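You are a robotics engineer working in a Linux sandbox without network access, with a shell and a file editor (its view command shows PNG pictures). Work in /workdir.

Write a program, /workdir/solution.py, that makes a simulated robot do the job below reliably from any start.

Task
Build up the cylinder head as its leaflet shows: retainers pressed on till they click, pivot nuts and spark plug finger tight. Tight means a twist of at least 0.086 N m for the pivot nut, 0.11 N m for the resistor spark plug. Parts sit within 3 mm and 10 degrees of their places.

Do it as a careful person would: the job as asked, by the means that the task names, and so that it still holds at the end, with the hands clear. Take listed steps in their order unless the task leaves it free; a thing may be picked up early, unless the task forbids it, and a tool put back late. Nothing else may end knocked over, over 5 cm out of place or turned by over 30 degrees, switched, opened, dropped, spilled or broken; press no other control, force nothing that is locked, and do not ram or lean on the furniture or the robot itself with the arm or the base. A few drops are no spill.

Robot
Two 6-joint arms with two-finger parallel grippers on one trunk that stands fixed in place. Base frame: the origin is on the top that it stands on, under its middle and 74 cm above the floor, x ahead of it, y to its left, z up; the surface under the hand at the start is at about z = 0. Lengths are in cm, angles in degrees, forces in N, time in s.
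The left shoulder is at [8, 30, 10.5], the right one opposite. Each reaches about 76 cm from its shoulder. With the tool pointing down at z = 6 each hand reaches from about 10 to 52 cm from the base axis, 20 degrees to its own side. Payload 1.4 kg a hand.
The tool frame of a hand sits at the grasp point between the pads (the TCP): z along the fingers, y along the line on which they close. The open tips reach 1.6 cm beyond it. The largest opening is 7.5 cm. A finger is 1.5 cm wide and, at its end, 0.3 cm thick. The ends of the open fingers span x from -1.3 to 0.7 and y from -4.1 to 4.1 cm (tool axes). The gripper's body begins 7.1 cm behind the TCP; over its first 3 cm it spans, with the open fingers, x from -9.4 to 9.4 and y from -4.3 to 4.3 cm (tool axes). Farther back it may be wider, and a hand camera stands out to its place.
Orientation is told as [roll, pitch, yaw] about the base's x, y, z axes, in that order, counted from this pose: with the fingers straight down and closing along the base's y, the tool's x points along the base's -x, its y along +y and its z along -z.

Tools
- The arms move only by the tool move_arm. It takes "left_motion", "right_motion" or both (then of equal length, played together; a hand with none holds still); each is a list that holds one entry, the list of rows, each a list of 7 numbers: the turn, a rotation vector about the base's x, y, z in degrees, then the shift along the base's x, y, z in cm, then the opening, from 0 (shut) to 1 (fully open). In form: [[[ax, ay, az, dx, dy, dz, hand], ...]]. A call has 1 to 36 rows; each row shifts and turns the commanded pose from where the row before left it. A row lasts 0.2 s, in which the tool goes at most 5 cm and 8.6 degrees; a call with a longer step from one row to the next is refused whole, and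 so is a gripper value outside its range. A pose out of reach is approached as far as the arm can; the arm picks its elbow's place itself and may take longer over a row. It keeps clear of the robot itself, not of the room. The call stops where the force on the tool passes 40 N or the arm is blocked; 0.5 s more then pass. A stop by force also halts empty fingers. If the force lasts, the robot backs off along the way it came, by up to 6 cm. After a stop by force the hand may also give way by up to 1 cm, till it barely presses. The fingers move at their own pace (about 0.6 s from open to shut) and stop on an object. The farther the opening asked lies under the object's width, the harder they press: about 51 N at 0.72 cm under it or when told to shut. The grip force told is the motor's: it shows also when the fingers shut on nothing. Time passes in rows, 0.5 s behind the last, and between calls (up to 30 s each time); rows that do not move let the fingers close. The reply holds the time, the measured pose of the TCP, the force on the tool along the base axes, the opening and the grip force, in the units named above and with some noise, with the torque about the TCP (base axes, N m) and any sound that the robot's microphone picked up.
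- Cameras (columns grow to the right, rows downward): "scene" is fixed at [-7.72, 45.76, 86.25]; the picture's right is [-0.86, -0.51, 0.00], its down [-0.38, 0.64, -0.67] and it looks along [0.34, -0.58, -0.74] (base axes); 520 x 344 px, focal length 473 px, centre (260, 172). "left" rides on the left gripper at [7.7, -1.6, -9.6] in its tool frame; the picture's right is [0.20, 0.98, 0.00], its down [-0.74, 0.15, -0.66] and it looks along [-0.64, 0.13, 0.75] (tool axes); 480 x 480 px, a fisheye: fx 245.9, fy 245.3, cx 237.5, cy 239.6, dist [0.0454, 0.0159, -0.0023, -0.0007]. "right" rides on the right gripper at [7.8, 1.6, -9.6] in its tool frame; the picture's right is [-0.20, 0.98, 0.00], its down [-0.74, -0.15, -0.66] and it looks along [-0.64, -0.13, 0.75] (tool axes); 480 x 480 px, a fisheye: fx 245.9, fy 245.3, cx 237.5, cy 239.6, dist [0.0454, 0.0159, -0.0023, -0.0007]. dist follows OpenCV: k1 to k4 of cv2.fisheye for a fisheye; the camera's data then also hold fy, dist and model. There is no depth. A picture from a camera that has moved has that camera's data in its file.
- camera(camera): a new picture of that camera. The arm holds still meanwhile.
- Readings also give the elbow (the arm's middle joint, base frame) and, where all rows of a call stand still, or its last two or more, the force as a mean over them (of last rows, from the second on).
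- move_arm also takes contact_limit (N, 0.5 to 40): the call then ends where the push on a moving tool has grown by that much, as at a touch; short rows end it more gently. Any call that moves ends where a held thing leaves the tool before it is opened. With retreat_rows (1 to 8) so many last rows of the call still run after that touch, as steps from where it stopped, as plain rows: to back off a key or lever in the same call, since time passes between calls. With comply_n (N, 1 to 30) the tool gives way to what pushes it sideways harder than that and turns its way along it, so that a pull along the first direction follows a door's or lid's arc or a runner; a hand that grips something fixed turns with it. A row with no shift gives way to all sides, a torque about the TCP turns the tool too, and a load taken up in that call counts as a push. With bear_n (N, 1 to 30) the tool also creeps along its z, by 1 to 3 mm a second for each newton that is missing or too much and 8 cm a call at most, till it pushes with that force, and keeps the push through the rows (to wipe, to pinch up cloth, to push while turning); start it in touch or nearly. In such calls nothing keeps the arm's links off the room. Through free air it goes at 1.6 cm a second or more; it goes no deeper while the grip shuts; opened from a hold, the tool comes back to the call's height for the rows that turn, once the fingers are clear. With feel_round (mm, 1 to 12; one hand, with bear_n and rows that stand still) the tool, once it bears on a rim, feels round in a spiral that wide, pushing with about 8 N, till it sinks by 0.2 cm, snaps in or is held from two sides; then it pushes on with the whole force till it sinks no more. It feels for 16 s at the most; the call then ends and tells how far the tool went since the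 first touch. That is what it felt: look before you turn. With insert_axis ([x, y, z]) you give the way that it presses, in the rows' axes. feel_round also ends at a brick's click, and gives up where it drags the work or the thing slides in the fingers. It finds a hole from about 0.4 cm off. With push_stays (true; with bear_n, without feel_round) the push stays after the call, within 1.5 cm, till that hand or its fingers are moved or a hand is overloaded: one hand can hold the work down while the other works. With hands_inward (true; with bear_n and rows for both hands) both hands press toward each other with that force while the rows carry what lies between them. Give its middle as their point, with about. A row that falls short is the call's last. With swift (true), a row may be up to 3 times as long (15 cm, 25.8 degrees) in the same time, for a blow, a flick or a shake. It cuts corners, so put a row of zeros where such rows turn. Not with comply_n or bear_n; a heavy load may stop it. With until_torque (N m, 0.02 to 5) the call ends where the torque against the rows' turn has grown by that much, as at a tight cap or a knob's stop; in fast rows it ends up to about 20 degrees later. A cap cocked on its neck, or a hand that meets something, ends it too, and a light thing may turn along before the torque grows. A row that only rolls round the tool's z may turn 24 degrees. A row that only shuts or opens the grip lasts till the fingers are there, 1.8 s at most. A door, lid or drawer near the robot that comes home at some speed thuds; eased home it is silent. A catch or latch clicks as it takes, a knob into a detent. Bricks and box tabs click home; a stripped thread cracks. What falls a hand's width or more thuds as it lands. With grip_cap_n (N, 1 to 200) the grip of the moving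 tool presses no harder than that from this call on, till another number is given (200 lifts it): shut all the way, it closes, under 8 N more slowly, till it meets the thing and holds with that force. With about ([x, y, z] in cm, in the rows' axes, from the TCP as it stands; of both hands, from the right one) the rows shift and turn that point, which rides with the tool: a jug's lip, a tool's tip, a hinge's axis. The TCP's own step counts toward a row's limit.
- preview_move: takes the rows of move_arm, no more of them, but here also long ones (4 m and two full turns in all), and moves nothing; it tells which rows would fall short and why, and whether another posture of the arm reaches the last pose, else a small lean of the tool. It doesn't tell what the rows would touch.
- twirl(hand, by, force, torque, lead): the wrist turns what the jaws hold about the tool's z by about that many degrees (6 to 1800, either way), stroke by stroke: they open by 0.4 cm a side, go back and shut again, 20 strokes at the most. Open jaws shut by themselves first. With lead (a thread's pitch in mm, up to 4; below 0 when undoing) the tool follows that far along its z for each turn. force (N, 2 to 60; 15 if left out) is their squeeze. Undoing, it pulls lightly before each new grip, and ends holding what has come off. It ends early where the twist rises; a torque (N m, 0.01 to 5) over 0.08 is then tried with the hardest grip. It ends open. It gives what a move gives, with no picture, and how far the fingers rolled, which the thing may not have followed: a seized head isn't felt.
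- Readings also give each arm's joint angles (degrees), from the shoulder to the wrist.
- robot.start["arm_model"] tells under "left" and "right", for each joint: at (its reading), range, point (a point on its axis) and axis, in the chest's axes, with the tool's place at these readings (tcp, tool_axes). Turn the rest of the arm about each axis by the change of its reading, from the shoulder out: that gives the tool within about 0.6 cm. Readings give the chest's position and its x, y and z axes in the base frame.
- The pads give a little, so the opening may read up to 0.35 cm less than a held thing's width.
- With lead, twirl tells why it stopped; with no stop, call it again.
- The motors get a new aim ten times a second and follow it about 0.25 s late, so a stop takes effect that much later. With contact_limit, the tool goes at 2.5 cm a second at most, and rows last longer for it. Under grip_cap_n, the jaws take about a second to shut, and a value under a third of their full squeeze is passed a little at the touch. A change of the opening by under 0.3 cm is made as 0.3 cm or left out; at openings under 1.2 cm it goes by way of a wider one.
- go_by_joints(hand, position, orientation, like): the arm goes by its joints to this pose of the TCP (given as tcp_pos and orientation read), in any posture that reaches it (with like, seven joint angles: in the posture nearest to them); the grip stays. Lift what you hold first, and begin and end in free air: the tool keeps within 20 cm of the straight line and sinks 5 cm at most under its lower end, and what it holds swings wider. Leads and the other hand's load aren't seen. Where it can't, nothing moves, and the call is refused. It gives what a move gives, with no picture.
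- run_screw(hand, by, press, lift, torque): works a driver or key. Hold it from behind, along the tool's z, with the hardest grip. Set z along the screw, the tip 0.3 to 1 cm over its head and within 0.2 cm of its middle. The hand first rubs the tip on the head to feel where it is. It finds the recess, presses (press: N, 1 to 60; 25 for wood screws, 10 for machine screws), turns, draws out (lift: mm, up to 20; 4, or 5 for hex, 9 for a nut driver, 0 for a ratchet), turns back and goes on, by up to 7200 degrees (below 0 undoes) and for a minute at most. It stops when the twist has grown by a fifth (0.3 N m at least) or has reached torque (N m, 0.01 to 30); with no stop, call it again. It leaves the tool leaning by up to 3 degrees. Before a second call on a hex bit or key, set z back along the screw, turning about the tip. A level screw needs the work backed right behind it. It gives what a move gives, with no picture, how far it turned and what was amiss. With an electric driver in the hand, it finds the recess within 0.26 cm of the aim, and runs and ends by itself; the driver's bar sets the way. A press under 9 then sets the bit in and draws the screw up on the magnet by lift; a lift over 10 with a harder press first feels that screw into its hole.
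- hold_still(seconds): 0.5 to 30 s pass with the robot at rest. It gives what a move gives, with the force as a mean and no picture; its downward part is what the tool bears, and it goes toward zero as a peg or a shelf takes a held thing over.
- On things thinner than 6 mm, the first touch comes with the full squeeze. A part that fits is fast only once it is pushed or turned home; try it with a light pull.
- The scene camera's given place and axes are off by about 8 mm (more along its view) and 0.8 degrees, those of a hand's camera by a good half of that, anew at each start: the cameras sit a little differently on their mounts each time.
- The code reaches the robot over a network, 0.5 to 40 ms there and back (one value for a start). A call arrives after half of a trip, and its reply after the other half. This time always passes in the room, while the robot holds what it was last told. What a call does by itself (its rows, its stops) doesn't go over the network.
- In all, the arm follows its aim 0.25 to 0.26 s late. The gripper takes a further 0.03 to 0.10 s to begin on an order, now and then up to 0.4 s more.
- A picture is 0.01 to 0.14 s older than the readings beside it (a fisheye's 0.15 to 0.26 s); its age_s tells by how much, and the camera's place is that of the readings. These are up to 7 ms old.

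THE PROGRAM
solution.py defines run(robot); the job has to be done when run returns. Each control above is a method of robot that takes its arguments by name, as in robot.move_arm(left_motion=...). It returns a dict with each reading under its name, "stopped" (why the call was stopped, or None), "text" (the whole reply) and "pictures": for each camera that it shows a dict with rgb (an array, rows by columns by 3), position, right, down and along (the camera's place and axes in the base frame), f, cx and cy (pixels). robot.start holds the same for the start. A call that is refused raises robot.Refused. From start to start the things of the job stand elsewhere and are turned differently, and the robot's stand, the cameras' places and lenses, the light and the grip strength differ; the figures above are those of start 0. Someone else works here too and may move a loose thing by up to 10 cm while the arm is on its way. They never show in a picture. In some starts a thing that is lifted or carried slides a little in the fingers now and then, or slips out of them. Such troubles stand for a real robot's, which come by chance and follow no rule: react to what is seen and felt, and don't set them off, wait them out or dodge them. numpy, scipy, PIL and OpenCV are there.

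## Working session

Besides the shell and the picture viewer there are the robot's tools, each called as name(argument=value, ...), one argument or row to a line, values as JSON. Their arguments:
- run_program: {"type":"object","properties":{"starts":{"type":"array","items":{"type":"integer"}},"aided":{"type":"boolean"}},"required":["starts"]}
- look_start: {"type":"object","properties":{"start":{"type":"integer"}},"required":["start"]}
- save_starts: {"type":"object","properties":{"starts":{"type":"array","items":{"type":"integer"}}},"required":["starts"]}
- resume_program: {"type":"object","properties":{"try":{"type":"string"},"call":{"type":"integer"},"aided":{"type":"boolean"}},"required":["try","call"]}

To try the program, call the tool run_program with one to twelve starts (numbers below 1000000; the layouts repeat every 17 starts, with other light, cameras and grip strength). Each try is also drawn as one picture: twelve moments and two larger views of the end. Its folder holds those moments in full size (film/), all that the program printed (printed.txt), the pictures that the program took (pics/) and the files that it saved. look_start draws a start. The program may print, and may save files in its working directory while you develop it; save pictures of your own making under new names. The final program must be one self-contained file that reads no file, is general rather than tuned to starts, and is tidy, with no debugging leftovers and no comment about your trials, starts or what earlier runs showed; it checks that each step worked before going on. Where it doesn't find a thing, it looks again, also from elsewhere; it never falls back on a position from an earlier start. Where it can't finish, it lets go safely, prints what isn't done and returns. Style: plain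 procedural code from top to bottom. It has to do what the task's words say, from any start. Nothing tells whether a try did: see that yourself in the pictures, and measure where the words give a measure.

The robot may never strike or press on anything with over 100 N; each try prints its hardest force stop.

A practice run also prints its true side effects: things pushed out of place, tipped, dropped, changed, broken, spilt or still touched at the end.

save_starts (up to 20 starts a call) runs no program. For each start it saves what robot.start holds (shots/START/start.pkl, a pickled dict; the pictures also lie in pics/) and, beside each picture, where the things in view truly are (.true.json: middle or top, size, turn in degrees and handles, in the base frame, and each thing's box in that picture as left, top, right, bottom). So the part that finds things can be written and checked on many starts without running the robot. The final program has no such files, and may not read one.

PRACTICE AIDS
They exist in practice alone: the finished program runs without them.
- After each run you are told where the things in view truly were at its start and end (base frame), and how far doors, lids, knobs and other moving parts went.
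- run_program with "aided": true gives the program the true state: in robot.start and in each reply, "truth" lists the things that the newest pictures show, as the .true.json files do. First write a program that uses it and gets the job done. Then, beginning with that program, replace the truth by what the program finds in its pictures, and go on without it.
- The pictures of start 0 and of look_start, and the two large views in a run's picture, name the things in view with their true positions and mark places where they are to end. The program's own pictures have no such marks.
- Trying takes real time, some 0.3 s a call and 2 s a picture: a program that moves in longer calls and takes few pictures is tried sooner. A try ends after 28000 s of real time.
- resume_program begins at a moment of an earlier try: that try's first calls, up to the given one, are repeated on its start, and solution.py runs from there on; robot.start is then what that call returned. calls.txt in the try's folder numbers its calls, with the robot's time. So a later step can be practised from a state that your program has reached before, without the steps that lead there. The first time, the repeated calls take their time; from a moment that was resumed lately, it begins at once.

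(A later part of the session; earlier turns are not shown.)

View /workdir/v/a.png

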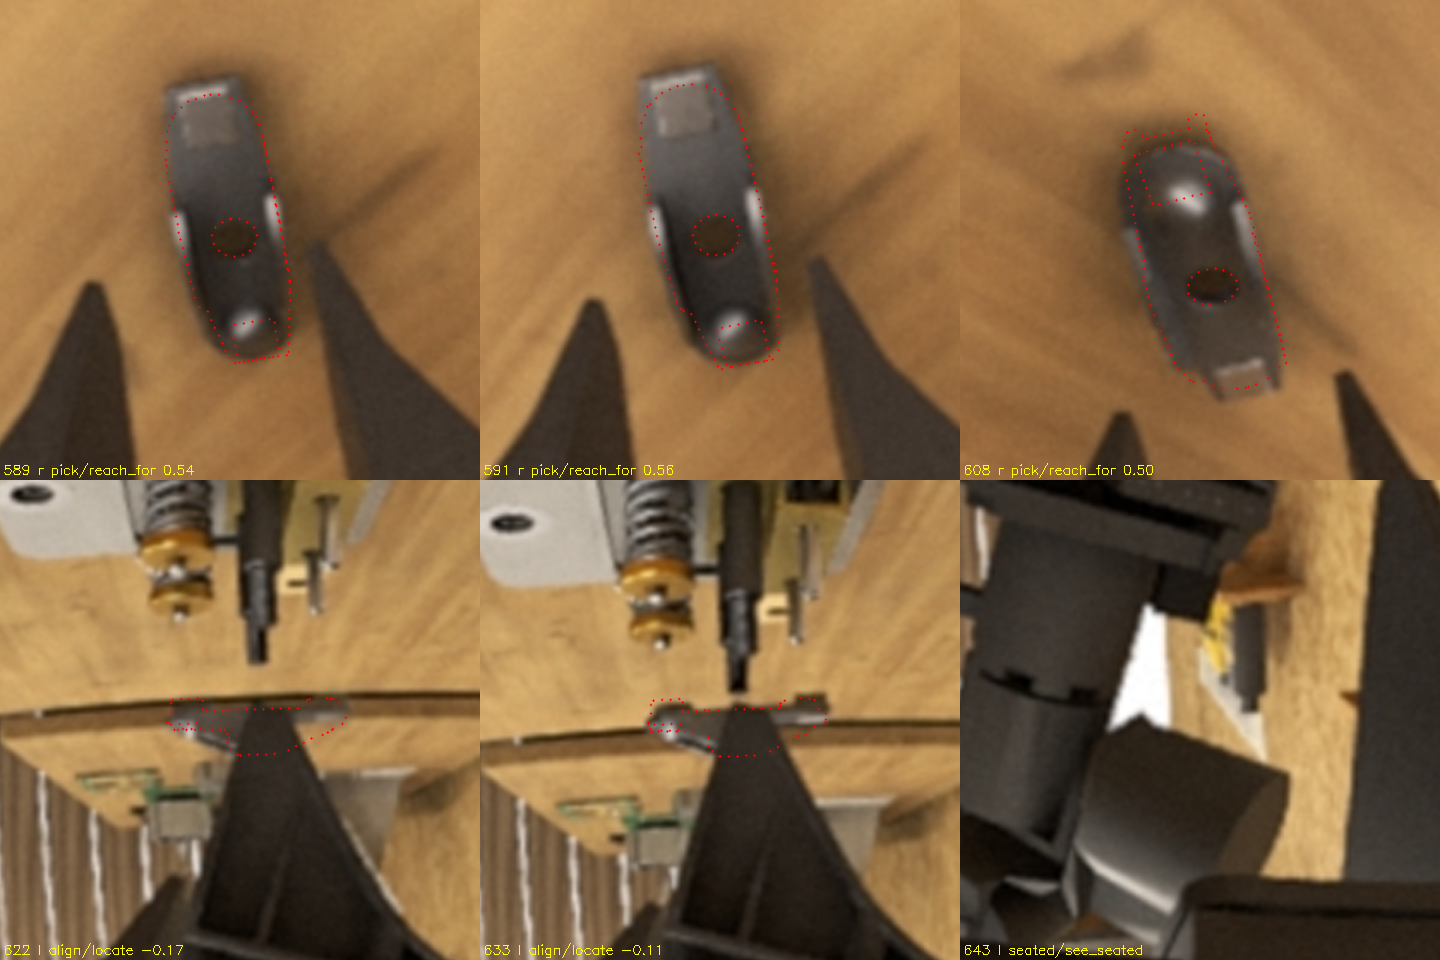

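```bash
cd /workdir && ls && wc -l src/* && cat build.sh && cat src/g_handle.py
```

```text
__pycache__
ba.py
ba_fing.pkl
ba_fing.py
ba_head.pkl
ba_head.py
ba_parts.py
bb.py
build.sh
cal1.pkl
cal1.py
cal2.py
ck
core.py
crop.py
dev.py
dv.py
dv_old.py
dv_old2.py
e1.py
e2.py
e3.py
e4.py
e5.py
e6.py
e7.py
ed.py
first.py
hand3.pkl
kin.py
lg.sh
models.py
mont.py
p.py
p1.txt
p2.txt
pics
pr.sh
probe2.pkl
pv.py
rp.py
runs
sfm0.pkl
sfm0.py
shots
show.py
solution.py
springs.pkl
src
src_029
src_030
src_031
src_032
src_034
src_037
src_old
start0
sv.py
t1.py
t10.py
t11.py
t12.py
t13.py
t14.py
t15.py
t16.py
t17.py
t2.py
t3.py
t4.py
t5.py
t6.py
t7.py
t8.py
t9.py
t_blue.py
t_body.py
t_ck.py
t_coil.py
t_col.py
t_gate.py
t_hand.py
t_hand2.py
t_hand3.py
t_hand4.py
t_head.py
t_head2.py
t_lag.py
t_leaf.py
t_lean.py
t_level.py
t_odd.sh
t_part.py
t_pinch.py
t_plan.py
t_probe.py
t_probe2.py
t_probe3.py
t_probe4.py
t_raw.py
t_rim.py
t_seat.py
t_seen.py
t_self.py
t_spot.py
t_spring.py
t_spring2.py
t_spring3.py
t_spring4.py
t_spring5.py
t_tight.py
t_watch.py
t_wig.py
v
vis.py
x_wig.py
zoom.py
   191 src/a_base.py
   212 src/b_shapes.py
   283 src/c_see.py
   218 src/d_move.py
   218 src/e_find.py
   170 src/e_survey.py
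   179 src/f_plan.py
   223 src/g_handle.py
   314 src/h_fit.py
  2008 total
#!/bin/bash
cd /workdir && cat src/[a-z]_*.py > core.py


# ---------------------------------------------------------------- taking parts from the table

def holds(hand):
    thing = ARM[hand]["held"]
    return thing is not None and width_now(hand) > 0.5 * thing["width"]


def slid_to(thing, in_hand):
    """The nearest pose in the hand to which a part gets by sliding along the pads and swinging between them."""
    slid = to_step(at(z=-1) @ in_hand @ inv(at(z=-1) @ thing["gripped"])) * [1, 0, 1, 0, 1, 0]
    return at(z=1) @ from_step(slid) @ at(z=-1) @ thing["gripped"]


def slides_seen(views, thing, form):
    """The poses in the hand to which the views suggest that a part has slid and swung, the likeliest first."""
    back, found = inv(ARM[views[0][0]["hand"]]["mount"]), []
    slides = np.mgrid[-1.5:1.51:0.1, 0:1, -1.5:1.51:0.1].reshape(3, -1).T
    if len(views) == 1:
        slides = slides[abs(slides @ unit(inv(back)[:3, 3])) < 0.2]
    for swing in range(-36, 37, 6 if thing["kind"] == "rod" else 12):
        start, scores = at(z=1) @ ry(swing) @ at(z=-1) @ thing["gripped"], -0.05 * norm(slides, axis=1) - 0.002 * abs(swing)
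        for number, (view, link, screens) in enumerate(views):
            edge = edge_points(view, form, link @ back @ start, [] if number else screens, 2)
            if len(edge["pixels"]) >= 8:
                scores = scores + shift_scores(view, edge, slides @ start[:3, :3] @ edge_slopes(view, link @ back @ start, edge)[:, :3].T)
        for _ in range(3):
            found.append((scores.max(), at(*slides[scores.argmax()]) @ start))
            scores[norm(slides - slides[scores.argmax()], axis=1) < 0.35] = -1
    return [pose for _, pose in sorted(found, key=lambda result: -result[0])]


def see_in_hand(view, others=()):
    """Corrects the pose of the held part in the hand. Gives how much the views speak for it."""
    mount, thing = ARM[view["hand"]]["mount"], ARM[view["hand"]]["held"]
    form, screens, rest = thing.get("detail", thing["shape"]), screens_in(view, [thing]), thing["gripped"]
    views, blind, found = [(view, np.eye(4), screens), *others], not others and thing["kind"] == "rod", []
    trust = trust_in(at(z=-1) @ rest, 0.15, 0.06, 0.15 if others else 0.03, 0.7, 0.3 if blind else 2.5, 0.7)
    for start, prior in [(thing["in_hand"], rest)] + [(start, start) for start in slides_seen(views, thing, form)[:0 if blind else 10]]:
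        pose = mount @ fit(view, form, inv(mount) @ start, trust, screens, (2, 1, 0.6), inv(mount) @ prior, 1.5, others)[0]
        moved = to_step(at(z=-1) @ pose @ inv(at(z=-1) @ rest))
        untouched = distances_to(hand_shape(round(view["width"] + 0.1, 1)), carry(pose, thing["shape"]["dots"])).min() > 0.15
        doubt = min(0.03 * norm(moved[:3]) + 0.006 * norm(moved[3:]), 0.2) + 0.03 * (prior is not rest) + untouched
        found.append((evidence(views, form, inv(mount) @ pose) - doubt, pose))
    merit, pose = max(found, key=lambda result: result[0])
    if merit > -0.2 * len(views):
        thing["in_hand"], moved = pose, to_step(inv(rest) @ pose)
        if moved @ trust @ moved > 12 and not blind:
            thing["gripped"] = slid_to(thing, pose)
    return merit


def see_on_table(view, thing, reach):
    """Corrects the pose of a part that rests on the table or in the stand. False if it isn't there."""
    if "hole" in thing:
        return see_in_stand(view, thing, reach) > 0.45
    camera, form, screens = camera_of(view), thing["shape"], screens_in(view, [thing])
    trust = trust_on_table(thing["kind"], thing["pose"])
    pose, score, _ = search(view, form, [inv(camera) @ thing["pose"]], trust, screens, reach, gap=1.5)
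    if thing["kind"] == "spring":
        fits = [(*search(view, coil, [pose], trust, screens, 10, (1.5, 1, 0.6), 2), coil) for coil in map(coil_shape, range(0, 360, 30))]
        pose, coil_score, _, thing["detail"] = max(fits, key=lambda result: result[1])
        score = max(score, coil_score)
    metal = metal_in(colours_on_table(view, [thing])[1], PARTS[thing["kind"]]["brass"])
    there = score > 0.4 and metal[silhouette(view, form, pose)].mean() > 0.3
    if there:
        thing["pose"] = camera @ pose
    return there


def feel_table(hand, thing):
    """Touches the table beside a part, and corrects the part's pose along the line of sight by the height found."""
    corners = hand_shape(round(width_now(hand), 1))["corners"]
    depth = carry(tool_now(hand), corners)[:, 2].min() + 0.8
    sight = middle_of(thing) - (tool_now(hand) @ ARM[hand]["mount"])[:3, 3]
    if not lower(hand, depth) or abs(table := carry(tool_now(hand), corners)[:, 2].min()) > 0.7:
        return False
    thing.update(pose=at(*sight * table / sight[2]) @ thing["pose"], level=table)
    return lower(hand, -depth)


def reach_for(hand, thing, grasp):
    """Brings the open fingers round a part. False if it isn't where it was thought or they don't get down beside it."""
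    planned = thing["pose"] @ grasp["reaching"]
    for reach in (25, 8, 5):
        if not see_on_table(look(hand), thing, reach):
            thing["missed"] = True
            return False
        tool = thing["pose"] @ grasp["reaching"]
        moved = to_step(inv(planned) @ tool)
        if norm(moved[:3]) > 2 or norm(moved[3:]) > 12:
            return False
        if not (slide(hand, at(z=2.9) @ tool) if reach == 25 else settle(hand, at(z=2.6) @ tool, tolerance=0.025 * reach, tries=4) < 0.45):
            return False
        if reach == 8 and "hole" not in thing and not feel_table(hand, thing):
            return False
    for most in (3.3, 0.6):
        if (tool_now(hand) - tool)[2, 3] > 0.12:
            lower(hand, min((tool_now(hand) - tool)[2, 3], most))
    if grasp["low"]:
        lower(hand, 0.6)
    return norm((inv(tool_now(hand)) @ tool)[:3, 3] * [1, 1, 1.4]) < 0.55


def pick(hand, thing, grasp):
    """Takes a part with a grasp and lifts it. False if the fingers don't get hold of it."""
    arm, opening, lift = ARM[hand], opening_for(grasp["width"]), LIFT + ("hole" in thing)
    park(other_than(hand))
    if not travel(hand, at(z=LIFT) @ thing["pose"] @ grasp["reaching"], opening):
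        return False
    if reach_for(hand, thing, grasp):
        set_grip(hand, 0, 4, grip_cap_n=PARTS[thing["kind"]]["force"])
        if abs(width_now(hand) + 0.12 - grasp["width"]) < 0.35:
            offset = (inv(tool_now(hand)) @ thing["pose"] - inv(grasp["reaching"]))[:3, 3]
            gripped = at(*offset * [1, 0, 1]) @ inv(grasp["holding"])
            thing.update(in_hand=gripped, gripped=gripped, width=grasp["width"])
            thing.pop("level", None)
            thing.pop("hole", None)
            thing.setdefault("merit", 2)
            arm["held"] = thing
            rise(hand, lift)
            return True
        set_grip(hand, opening, 2)
    thing["pose"] = at(z=-thing.pop("level", 0)) @ thing["pose"]
    rise(hand, max(0, (at(z=LIFT) @ thing["pose"] @ grasp["reaching"] - tool_now(hand))[2, 3]))
    return False


def let_go(hand, height):
    """Opens the fingers and lifts them away."""
    thing = ARM[hand]["held"]
    set_grip(hand, opening_for(thing["width"]), 2)
    ARM[hand]["held"] = None
    rise(hand, height)


def set_down(hand, pose):
    """Lets the held part go at a pose on the table or just over it. False if the hand doesn't get there with it."""
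    thing = ARM[hand]["held"]
    park(other_than(hand))
    if not travel(hand, at(z=LIFT) @ pose @ inv(thing["in_hand"])) or not holds(hand):
        return False
    slide(hand, at(z=-0.5) @ pose @ inv(thing["in_hand"]), 0.5)
    fall = carry(pose, thing["shape"]["corners"])[:, 2].min()
    thing["pose"] = at(*(place_of(thing) - pose)[:2, 3]) @ pose
    let_go(hand, LIFT)
    if fall > 0.3 or askew(thing["kind"], pose) > 4 or not see_on_table(look(hand), thing, 15):
        lose(thing, middle_of(thing), fallen=True)
    return True


def lose(thing, place, fallen=False):
    """Takes a part off the list, to be sought round a place; one that has fallen may lie in any way."""
    forget(thing)
    JOB["fallen"] |= {thing["kind"]} if fallen else set()
    JOB["lost"].append(([thing["kind"]], place))


def empty_hand(hand):
    """Lays down what a hand still holds, or notes that it has lost it."""
    thing = ARM[hand]["held"]
    if holds(hand):
        poses, costs = releases(thing["kind"], thing["in_hand"], thing["width"])
        poses, room = open_places(thing)[:, None] @ poses, room_for(hand, drops=())
        costs = costs + strain(hand, poses @ inv(thing["in_hand"]), (0, LIFT)) + 0.005 * np.arange(len(poses))[:, None]
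        poses = poses.reshape(-1, 4, 4)[np.argsort(costs, axis=None)[:min(np.isfinite(costs).sum(), 150)]]
        roomy = [pose for pose in poses if crowding(hand, pose @ inv(thing["in_hand"]), (0, LIFT), room, opening_for(thing["width"])) == 0]
        for pose in roomy[:6]:
            if not holds(hand) or set_down(hand, pose):
                break
    if ARM[hand]["held"] and not holds(hand):
        ARM[hand]["held"] = None
        lose(thing, tool_now(hand)[:3, 3], fallen=True)
        set_grip(hand, opening_for(thing["width"]), 8)


def make_room(thing):
    """Lays a part that can't be fitted from where it is in the open, or else the nearest loose one. False if none can be taken."""
    for other in sorted(loose_things(), key=lambda other: norm(middle_of(other) - middle_of(thing))):
        hand, grasp = choose_clearing(other) if norm(middle_of(other) - middle_of(thing)) < 12 else (None, None)
        if hand:
            if not pick(hand, other, grasp):
                shun(hand, other["pose"] @ grasp["reaching"])
            empty_hand(hand)
            return True
    return False


def fetch(kind, place):
    """Gets a part of a kind into a hand that can fit it at a place. Gives that hand, or None."""
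    for _ in range(16):
        for hand in HANDS:
            if ARM[hand]["held"]:
                return hand if ARM[hand]["held"]["kind"] == kind else None
        for thing in [thing for thing in THINGS if thing.get("missed")]:
            lose(thing, middle_of(thing), fallen=thing["kind"] in ("rod", "spring"))
        while JOB["lost"]:
            survey(*JOB["lost"].pop())
        spare = [thing for thing in things_of(kind) if "on_head" not in thing]
        if not spare:
            JOB["fallen"].add(kind)
            survey([kind], head_pose()[:3, 3])
            spare = [thing for thing in things_of(kind) if "on_head" not in thing]
        if not spare:
            return None
        plans = [(*choose_move(thing, place), thing, thing["pose"]) for thing in spare]
        for thing in [thing for thing in spare if "length" in PARTS[kind] and abs(thing["pose"][2, 2]) < 0.5]:
            thing["pose"] = thing["pose"] @ at(z=PARTS[kind]["length"]) @ rx(180)
            plans.append((*choose_move(thing, place), thing, thing["pose"]))
        _, hand, grasp, pose, thing, thing["pose"] = min(plans, key=lambda plan: plan[0])
        if hand is None:
            if not make_room(thing):
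                return None
        elif not pick(hand, thing, grasp):
            shun(hand, thing["pose"] @ grasp["reaching"])
        elif pose is None and holds(hand):
            return hand
        else:
            if holds(hand) and not set_down(hand, pose):
                shun(hand, pose @ grasp["holding"])
            empty_hand(hand)
    return None
```

```bash
cd /workdir && cat src/f_plan.py
```

```text
# ---------------------------------------------------------------- choosing hand, grasp and way

LIFT = 3.5


def opening_for(width):
    return min(width + 1.2, FULL_OPENING)


def pads_point(lean, depth, height):
    """The point of the pads, in the tool's frame, that is to meet a point at a height over the table."""
    point, corner = np.array([0, 0, depth]), np.array([0.6 if lean > 0 else -0.6, 0, 1.46])
    return corner + (point - corner) * min(1, (height - 0.01) / (downward(0, lean)[2, :3] @ (point - corner)))


@lru_cache(None)
def grasps_of(kind):
    """The ways to take a part: the tool's pose in the part's frame as it holds it, and as it reaches for it.

    A hand that reaches askew turns the part as the fingers close.
    """
    part, grasps = PARTS[kind], []
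    for rest, (number, (point, axes, width, depth)) in product(part["rests"] + [at()] * (kind == "rod"), enumerate(part["grips"])):
        point, level = carry(rest, [point])[0], [axis for axis in axes @ rest[:3, :3].T if abs(axis[2]) < 0.1]
        turns = [np.degrees(np.arctan2(axis[1], axis[0])) + side for axis in level for side in (-90, 90)]
        skews = list(product((0, -10, 10), (0, -15, 15) if width < 2.3 else (0,))) if len(turns) == 2 and width > 1 else [(0, 0)]
        for turn, lean, (tilt, twist) in product(turns, range(-40, 46, 5), skews):
            holding, reaching = (inv(rest) @ at(*point) @ rz(turn) @ skew @ downward(0, lean) @ at(*-pads_point(lean, depth, point[2]))
                                 for skew in (at(), rz(twist) @ rx(tilt)))
            if distances_to(hand_shape(opening_for(width)), carry(inv(reaching), SHAPES[kind]["dots"])).min() > 0:
                grasps.append(dict(holding=holding, reaching=reaching, width=width, fits=number == tilt == twist == 0,
                                   skew=0.2 * (abs(tilt) + abs(twist)), low=point[2] < 0.5))
    return grasps


def shun(hand, tool):
    """Notes a pose of the tool at which something failed, so that the next plan is another."""
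    ARM[hand]["shunned"].append(np.nan_to_num(joints_for(hand, tool), nan=999))


def strain(hand, tools, rises):
    """What it costs to work at these poses of the tool and so high above them; infinite where out of reach."""
    postures = np.array([joints_for(hand, at(z=height) @ tools) for height in rises])
    room, lean = leeway(hand, postures).min(axis=0), np.degrees(np.arccos(-tools[..., 2, 2].clip(-1, 1)))
    camera_below = (-tools[..., 2, :3] @ MOUNT[hand][:3, 3]).clip(0)
    base = ARM[hand]["base"]
    span = (tools @ inv(ARM[hand]["tip"]))[..., :2, 3] - base
    near_mast = (14 - norm(base + span * (-span @ base / (span ** 2).sum(axis=-1)).clip(0, 1)[..., None], axis=-1)).clip(0, 5)
    failures = sum(np.exp(-(norm(postures[0] - joints, axis=-1) / 25) ** 2) for joints in ARM[hand]["shunned"])
    costs = 4 / np.maximum(room, 2.5) + (lean / 40) ** 2 + 0.6 * camera_below + 0.7 * near_mast + 1.5 * failures
    return np.where(room > 2.5, costs, np.inf)


def crowding(hand, tool, rises, room, width):
    """What it costs to go straight down to a pose of the tool; infinite where the room is in the way."""
    gap = min(gap_at(hand, joints, room, width, False) for joints in joints_for(hand, at(z=np.linspace(0, max(rises), 4)) @ tool))
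    return np.inf if gap < 0.05 else 1.5 * max(1 / (gap + 0.1) - 1.2, 0)


def open_places(thing, count=14):
    """Places on open parts of the table, spread out before the robot, each with every turn."""
    spots = np.array([(x, y) for x in range(14, 48, 2) for y in range(-42, 43, 2)])
    dots = np.concatenate([carry(place_of(other), other["shape"]["dots"]) for other in things_but([thing])])
    gaps = cKDTree(dots[:, :2]).query(spots)[0] - max(thing["shape"]["radius"] - 4, 0)
    reach = np.min([norm(spots - ARM[hand]["base"], axis=1) for hand in HANDS], axis=0)
    merit, poses = np.where((gaps > 5) & (reach > 17), np.minimum(gaps, 11) - 0.15 * abs(reach - 28), -np.inf), []
    for _ in range(count):
        if merit.max() > -np.inf:
            spot = spots[merit.argmax()]
            merit[norm(spots - spot, axis=1) < 7] = -np.inf
            poses += list(at(*spot) @ rz(ROUND[::2]))
    return np.array(poses).reshape(-1, 4, 4)


def centred(kind, poses):
    """The same poses of a part, with its middle over the origin."""
    middles = carry(poses, [SHAPES[kind]["middle"]])[..., 0, :]
    return at(-middles[..., 0], -middles[..., 1]) @ poses


def headroom(tools, width):
    """By how much the hand may sink from these poses: the fingers to the table, all else to a little over it."""
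    corners = np.r_[hand_shape(round(opening_for(width), 1))["corners"], CAMERA_BOX["corners"]]
    return (tools[..., 2, :3] @ corners.T + tools[..., 2, 3:] - 0.8 * (corners[:, 2] < -3)).min(axis=-1)


def above_table(tools, widths):
    """Whether the hand is level enough and clear of the table at each of these poses."""
    tilts = abs(tools[..., 2, 1])
    clear = (tilts < 0.2) & (tools[..., 2, 2] < -0.6)
    for width in set(widths):
        chosen = clear & (widths == width)
        clear[chosen] = headroom(tools[chosen], width) > -0.01 - 2 * tilts[chosen].clip(0, 0.1)
    return clear


def seats_at(kind, place):
    return at(*place, PARTS[kind]["seat"]) @ rz(PARTS[kind]["turns"])


def taking_costs(thing):
    """What each grasp of a part, where it is, costs each hand, but for what is in the way."""
    grasps = grasps_of(thing["kind"])
    tools, widths, skews = (np.array([grasp[key] for grasp in grasps]) for key in ("reaching", "width", "skew"))
    tools = thing["pose"] @ tools
    return np.where(above_table(tools, widths), [strain(hand, tools, (0, LIFT + 1)) + skews for hand in HANDS], np.inf)


def choose_move(thing, place):
    """The first of the fewest and easiest moves that bring a part to its place on the head.

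    Gives the cost of all moves, the hand, the grasp and where to set the part down (None: on the head).
    """
    kind, part, first = thing["kind"], PARTS[thing["kind"]], taking_costs(thing)
    seats, entry = head_pose() @ seats_at(kind, place), part["gates"][0] - part["seat"] + 0.6
    poses = np.r_[thing["pose"][None], seats, open_places(thing) @ centred(kind, part["rests"][0])]
    on_head = np.isin(np.arange(len(poses)), 1 + np.arange(len(seats)))
    useful = np.isfinite(first).any(axis=0) | [grasp["fits"] for grasp in grasps_of(kind)]
    grasps = [grasp for grasp, wanted in zip(grasps_of(kind), useful) if wanted]
    holding, widths, fits, skews = (np.array([grasp[key] for grasp in grasps]) for key in ("holding", "width", "fits", "skew"))
    usable, heights = {False: above_table(poses[-1] @ holding, widths), True: fits}, {False: (0, LIFT + 1), True: (0, entry, entry + 1.5)}
    costs = np.full((len(poses), 2, len(grasps)), np.inf)
    for (side, hand), (node, goal) in product(enumerate(HANDS), enumerate(on_head)):
        costs[node, side, usable[goal]] = strain(hand, poses[node] @ holding[usable[goal]], heights[goal]) + skews[usable[goal]]
    costs[0] = first[:, useful]
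    costs, checked = (costs + 0.3 * ~fits).reshape(len(poses), -1), set()
    rooms = [room_for(hand, [thing], drops=()) for hand in HANDS]
    while True:
        ahead, steps = np.where(on_head, 0, np.inf), []
        for _ in range(4):
            arrive = costs + ahead[:, None]
            leave = costs + arrive.min(axis=0) + 4
            steps.append((leave.argmin(axis=1), arrive.argmin(axis=0)))
            ahead = np.where(on_head, 0, leave.min(axis=1))
        if ahead[0] == np.inf:
            return np.inf, None, None, None
        node, route = 0, []
        for grasp_from, node_with in steps[::-1]:
            if not on_head[node]:
                route += [(node, grasp_from[node]), (node_with[grasp_from[node]], grasp_from[node])]
                node = route[-1][0]
        if checked.issuperset(route):
            node, number = route[1]
            return ahead[0], HANDS[number // len(grasps)], grasps[number % len(grasps)], None if on_head[node] else poses[node]
        for node, number in set(route) - checked:
            side, grasp = divmod(number, len(grasps))
            tool = poses[node] @ grasps[grasp]["holding" if node else "reaching"]
            costs[node, number] += crowding(HANDS[side], tool, heights[on_head[node]], rooms[side], opening_for(widths[grasp]))
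            checked.add((node, number))


def askew(kind, poses):
    """How far these poses of a part are tilted from its usual rest."""
    return np.degrees(abs(np.arccos(poses[..., 2, 2].clip(-1, 1)) - np.arccos(PARTS[kind]["rests"][0][2, 2])))


def releases(kind, in_hand, width):
    """The lowest poses in which a held part can be let go over the origin, for each lean of the tool, and their costs."""
    poses = centred(kind, downward(0, np.arange(-55, 71, 5)) @ in_hand)
    poses = at(z=-carry(poses, SHAPES[kind]["corners"])[..., 2].min(axis=-1)) @ poses
    falls = (-headroom(poses @ inv(in_hand), width)).clip(0)
    return at(z=falls) @ poses, np.where(falls < 3.2, askew(kind, poses) / 4 + falls, np.inf)


def choose_clearing(thing):
    """The hand and the grasp with which a part is best taken, to be laid down in its usual rest. Both None if there is none."""
    grasps, costs = grasps_of(thing["kind"]), taking_costs(thing)
    for number in np.flatnonzero(np.isfinite(costs).any(axis=0)):
        costs[:, number] += releases(thing["kind"], inv(grasps[number]["holding"]), grasps[number]["width"])[1].min()
    rooms, best = [room_for(hand, [thing], drops=()) for hand in HANDS], (np.inf, None, None)
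    for side, number in zip(*np.unravel_index(np.argsort(costs, axis=None), costs.shape)):
        if costs[side, number] < best[0]:
            tool, opening = thing["pose"] @ grasps[number]["reaching"], opening_for(grasps[number]["width"])
            cost = costs[side, number] + crowding(HANDS[side], tool, (0, LIFT + 1), rooms[side], opening)
            if cost < best[0]:
                best = cost, HANDS[side], grasps[number]
    return best[1:]
```

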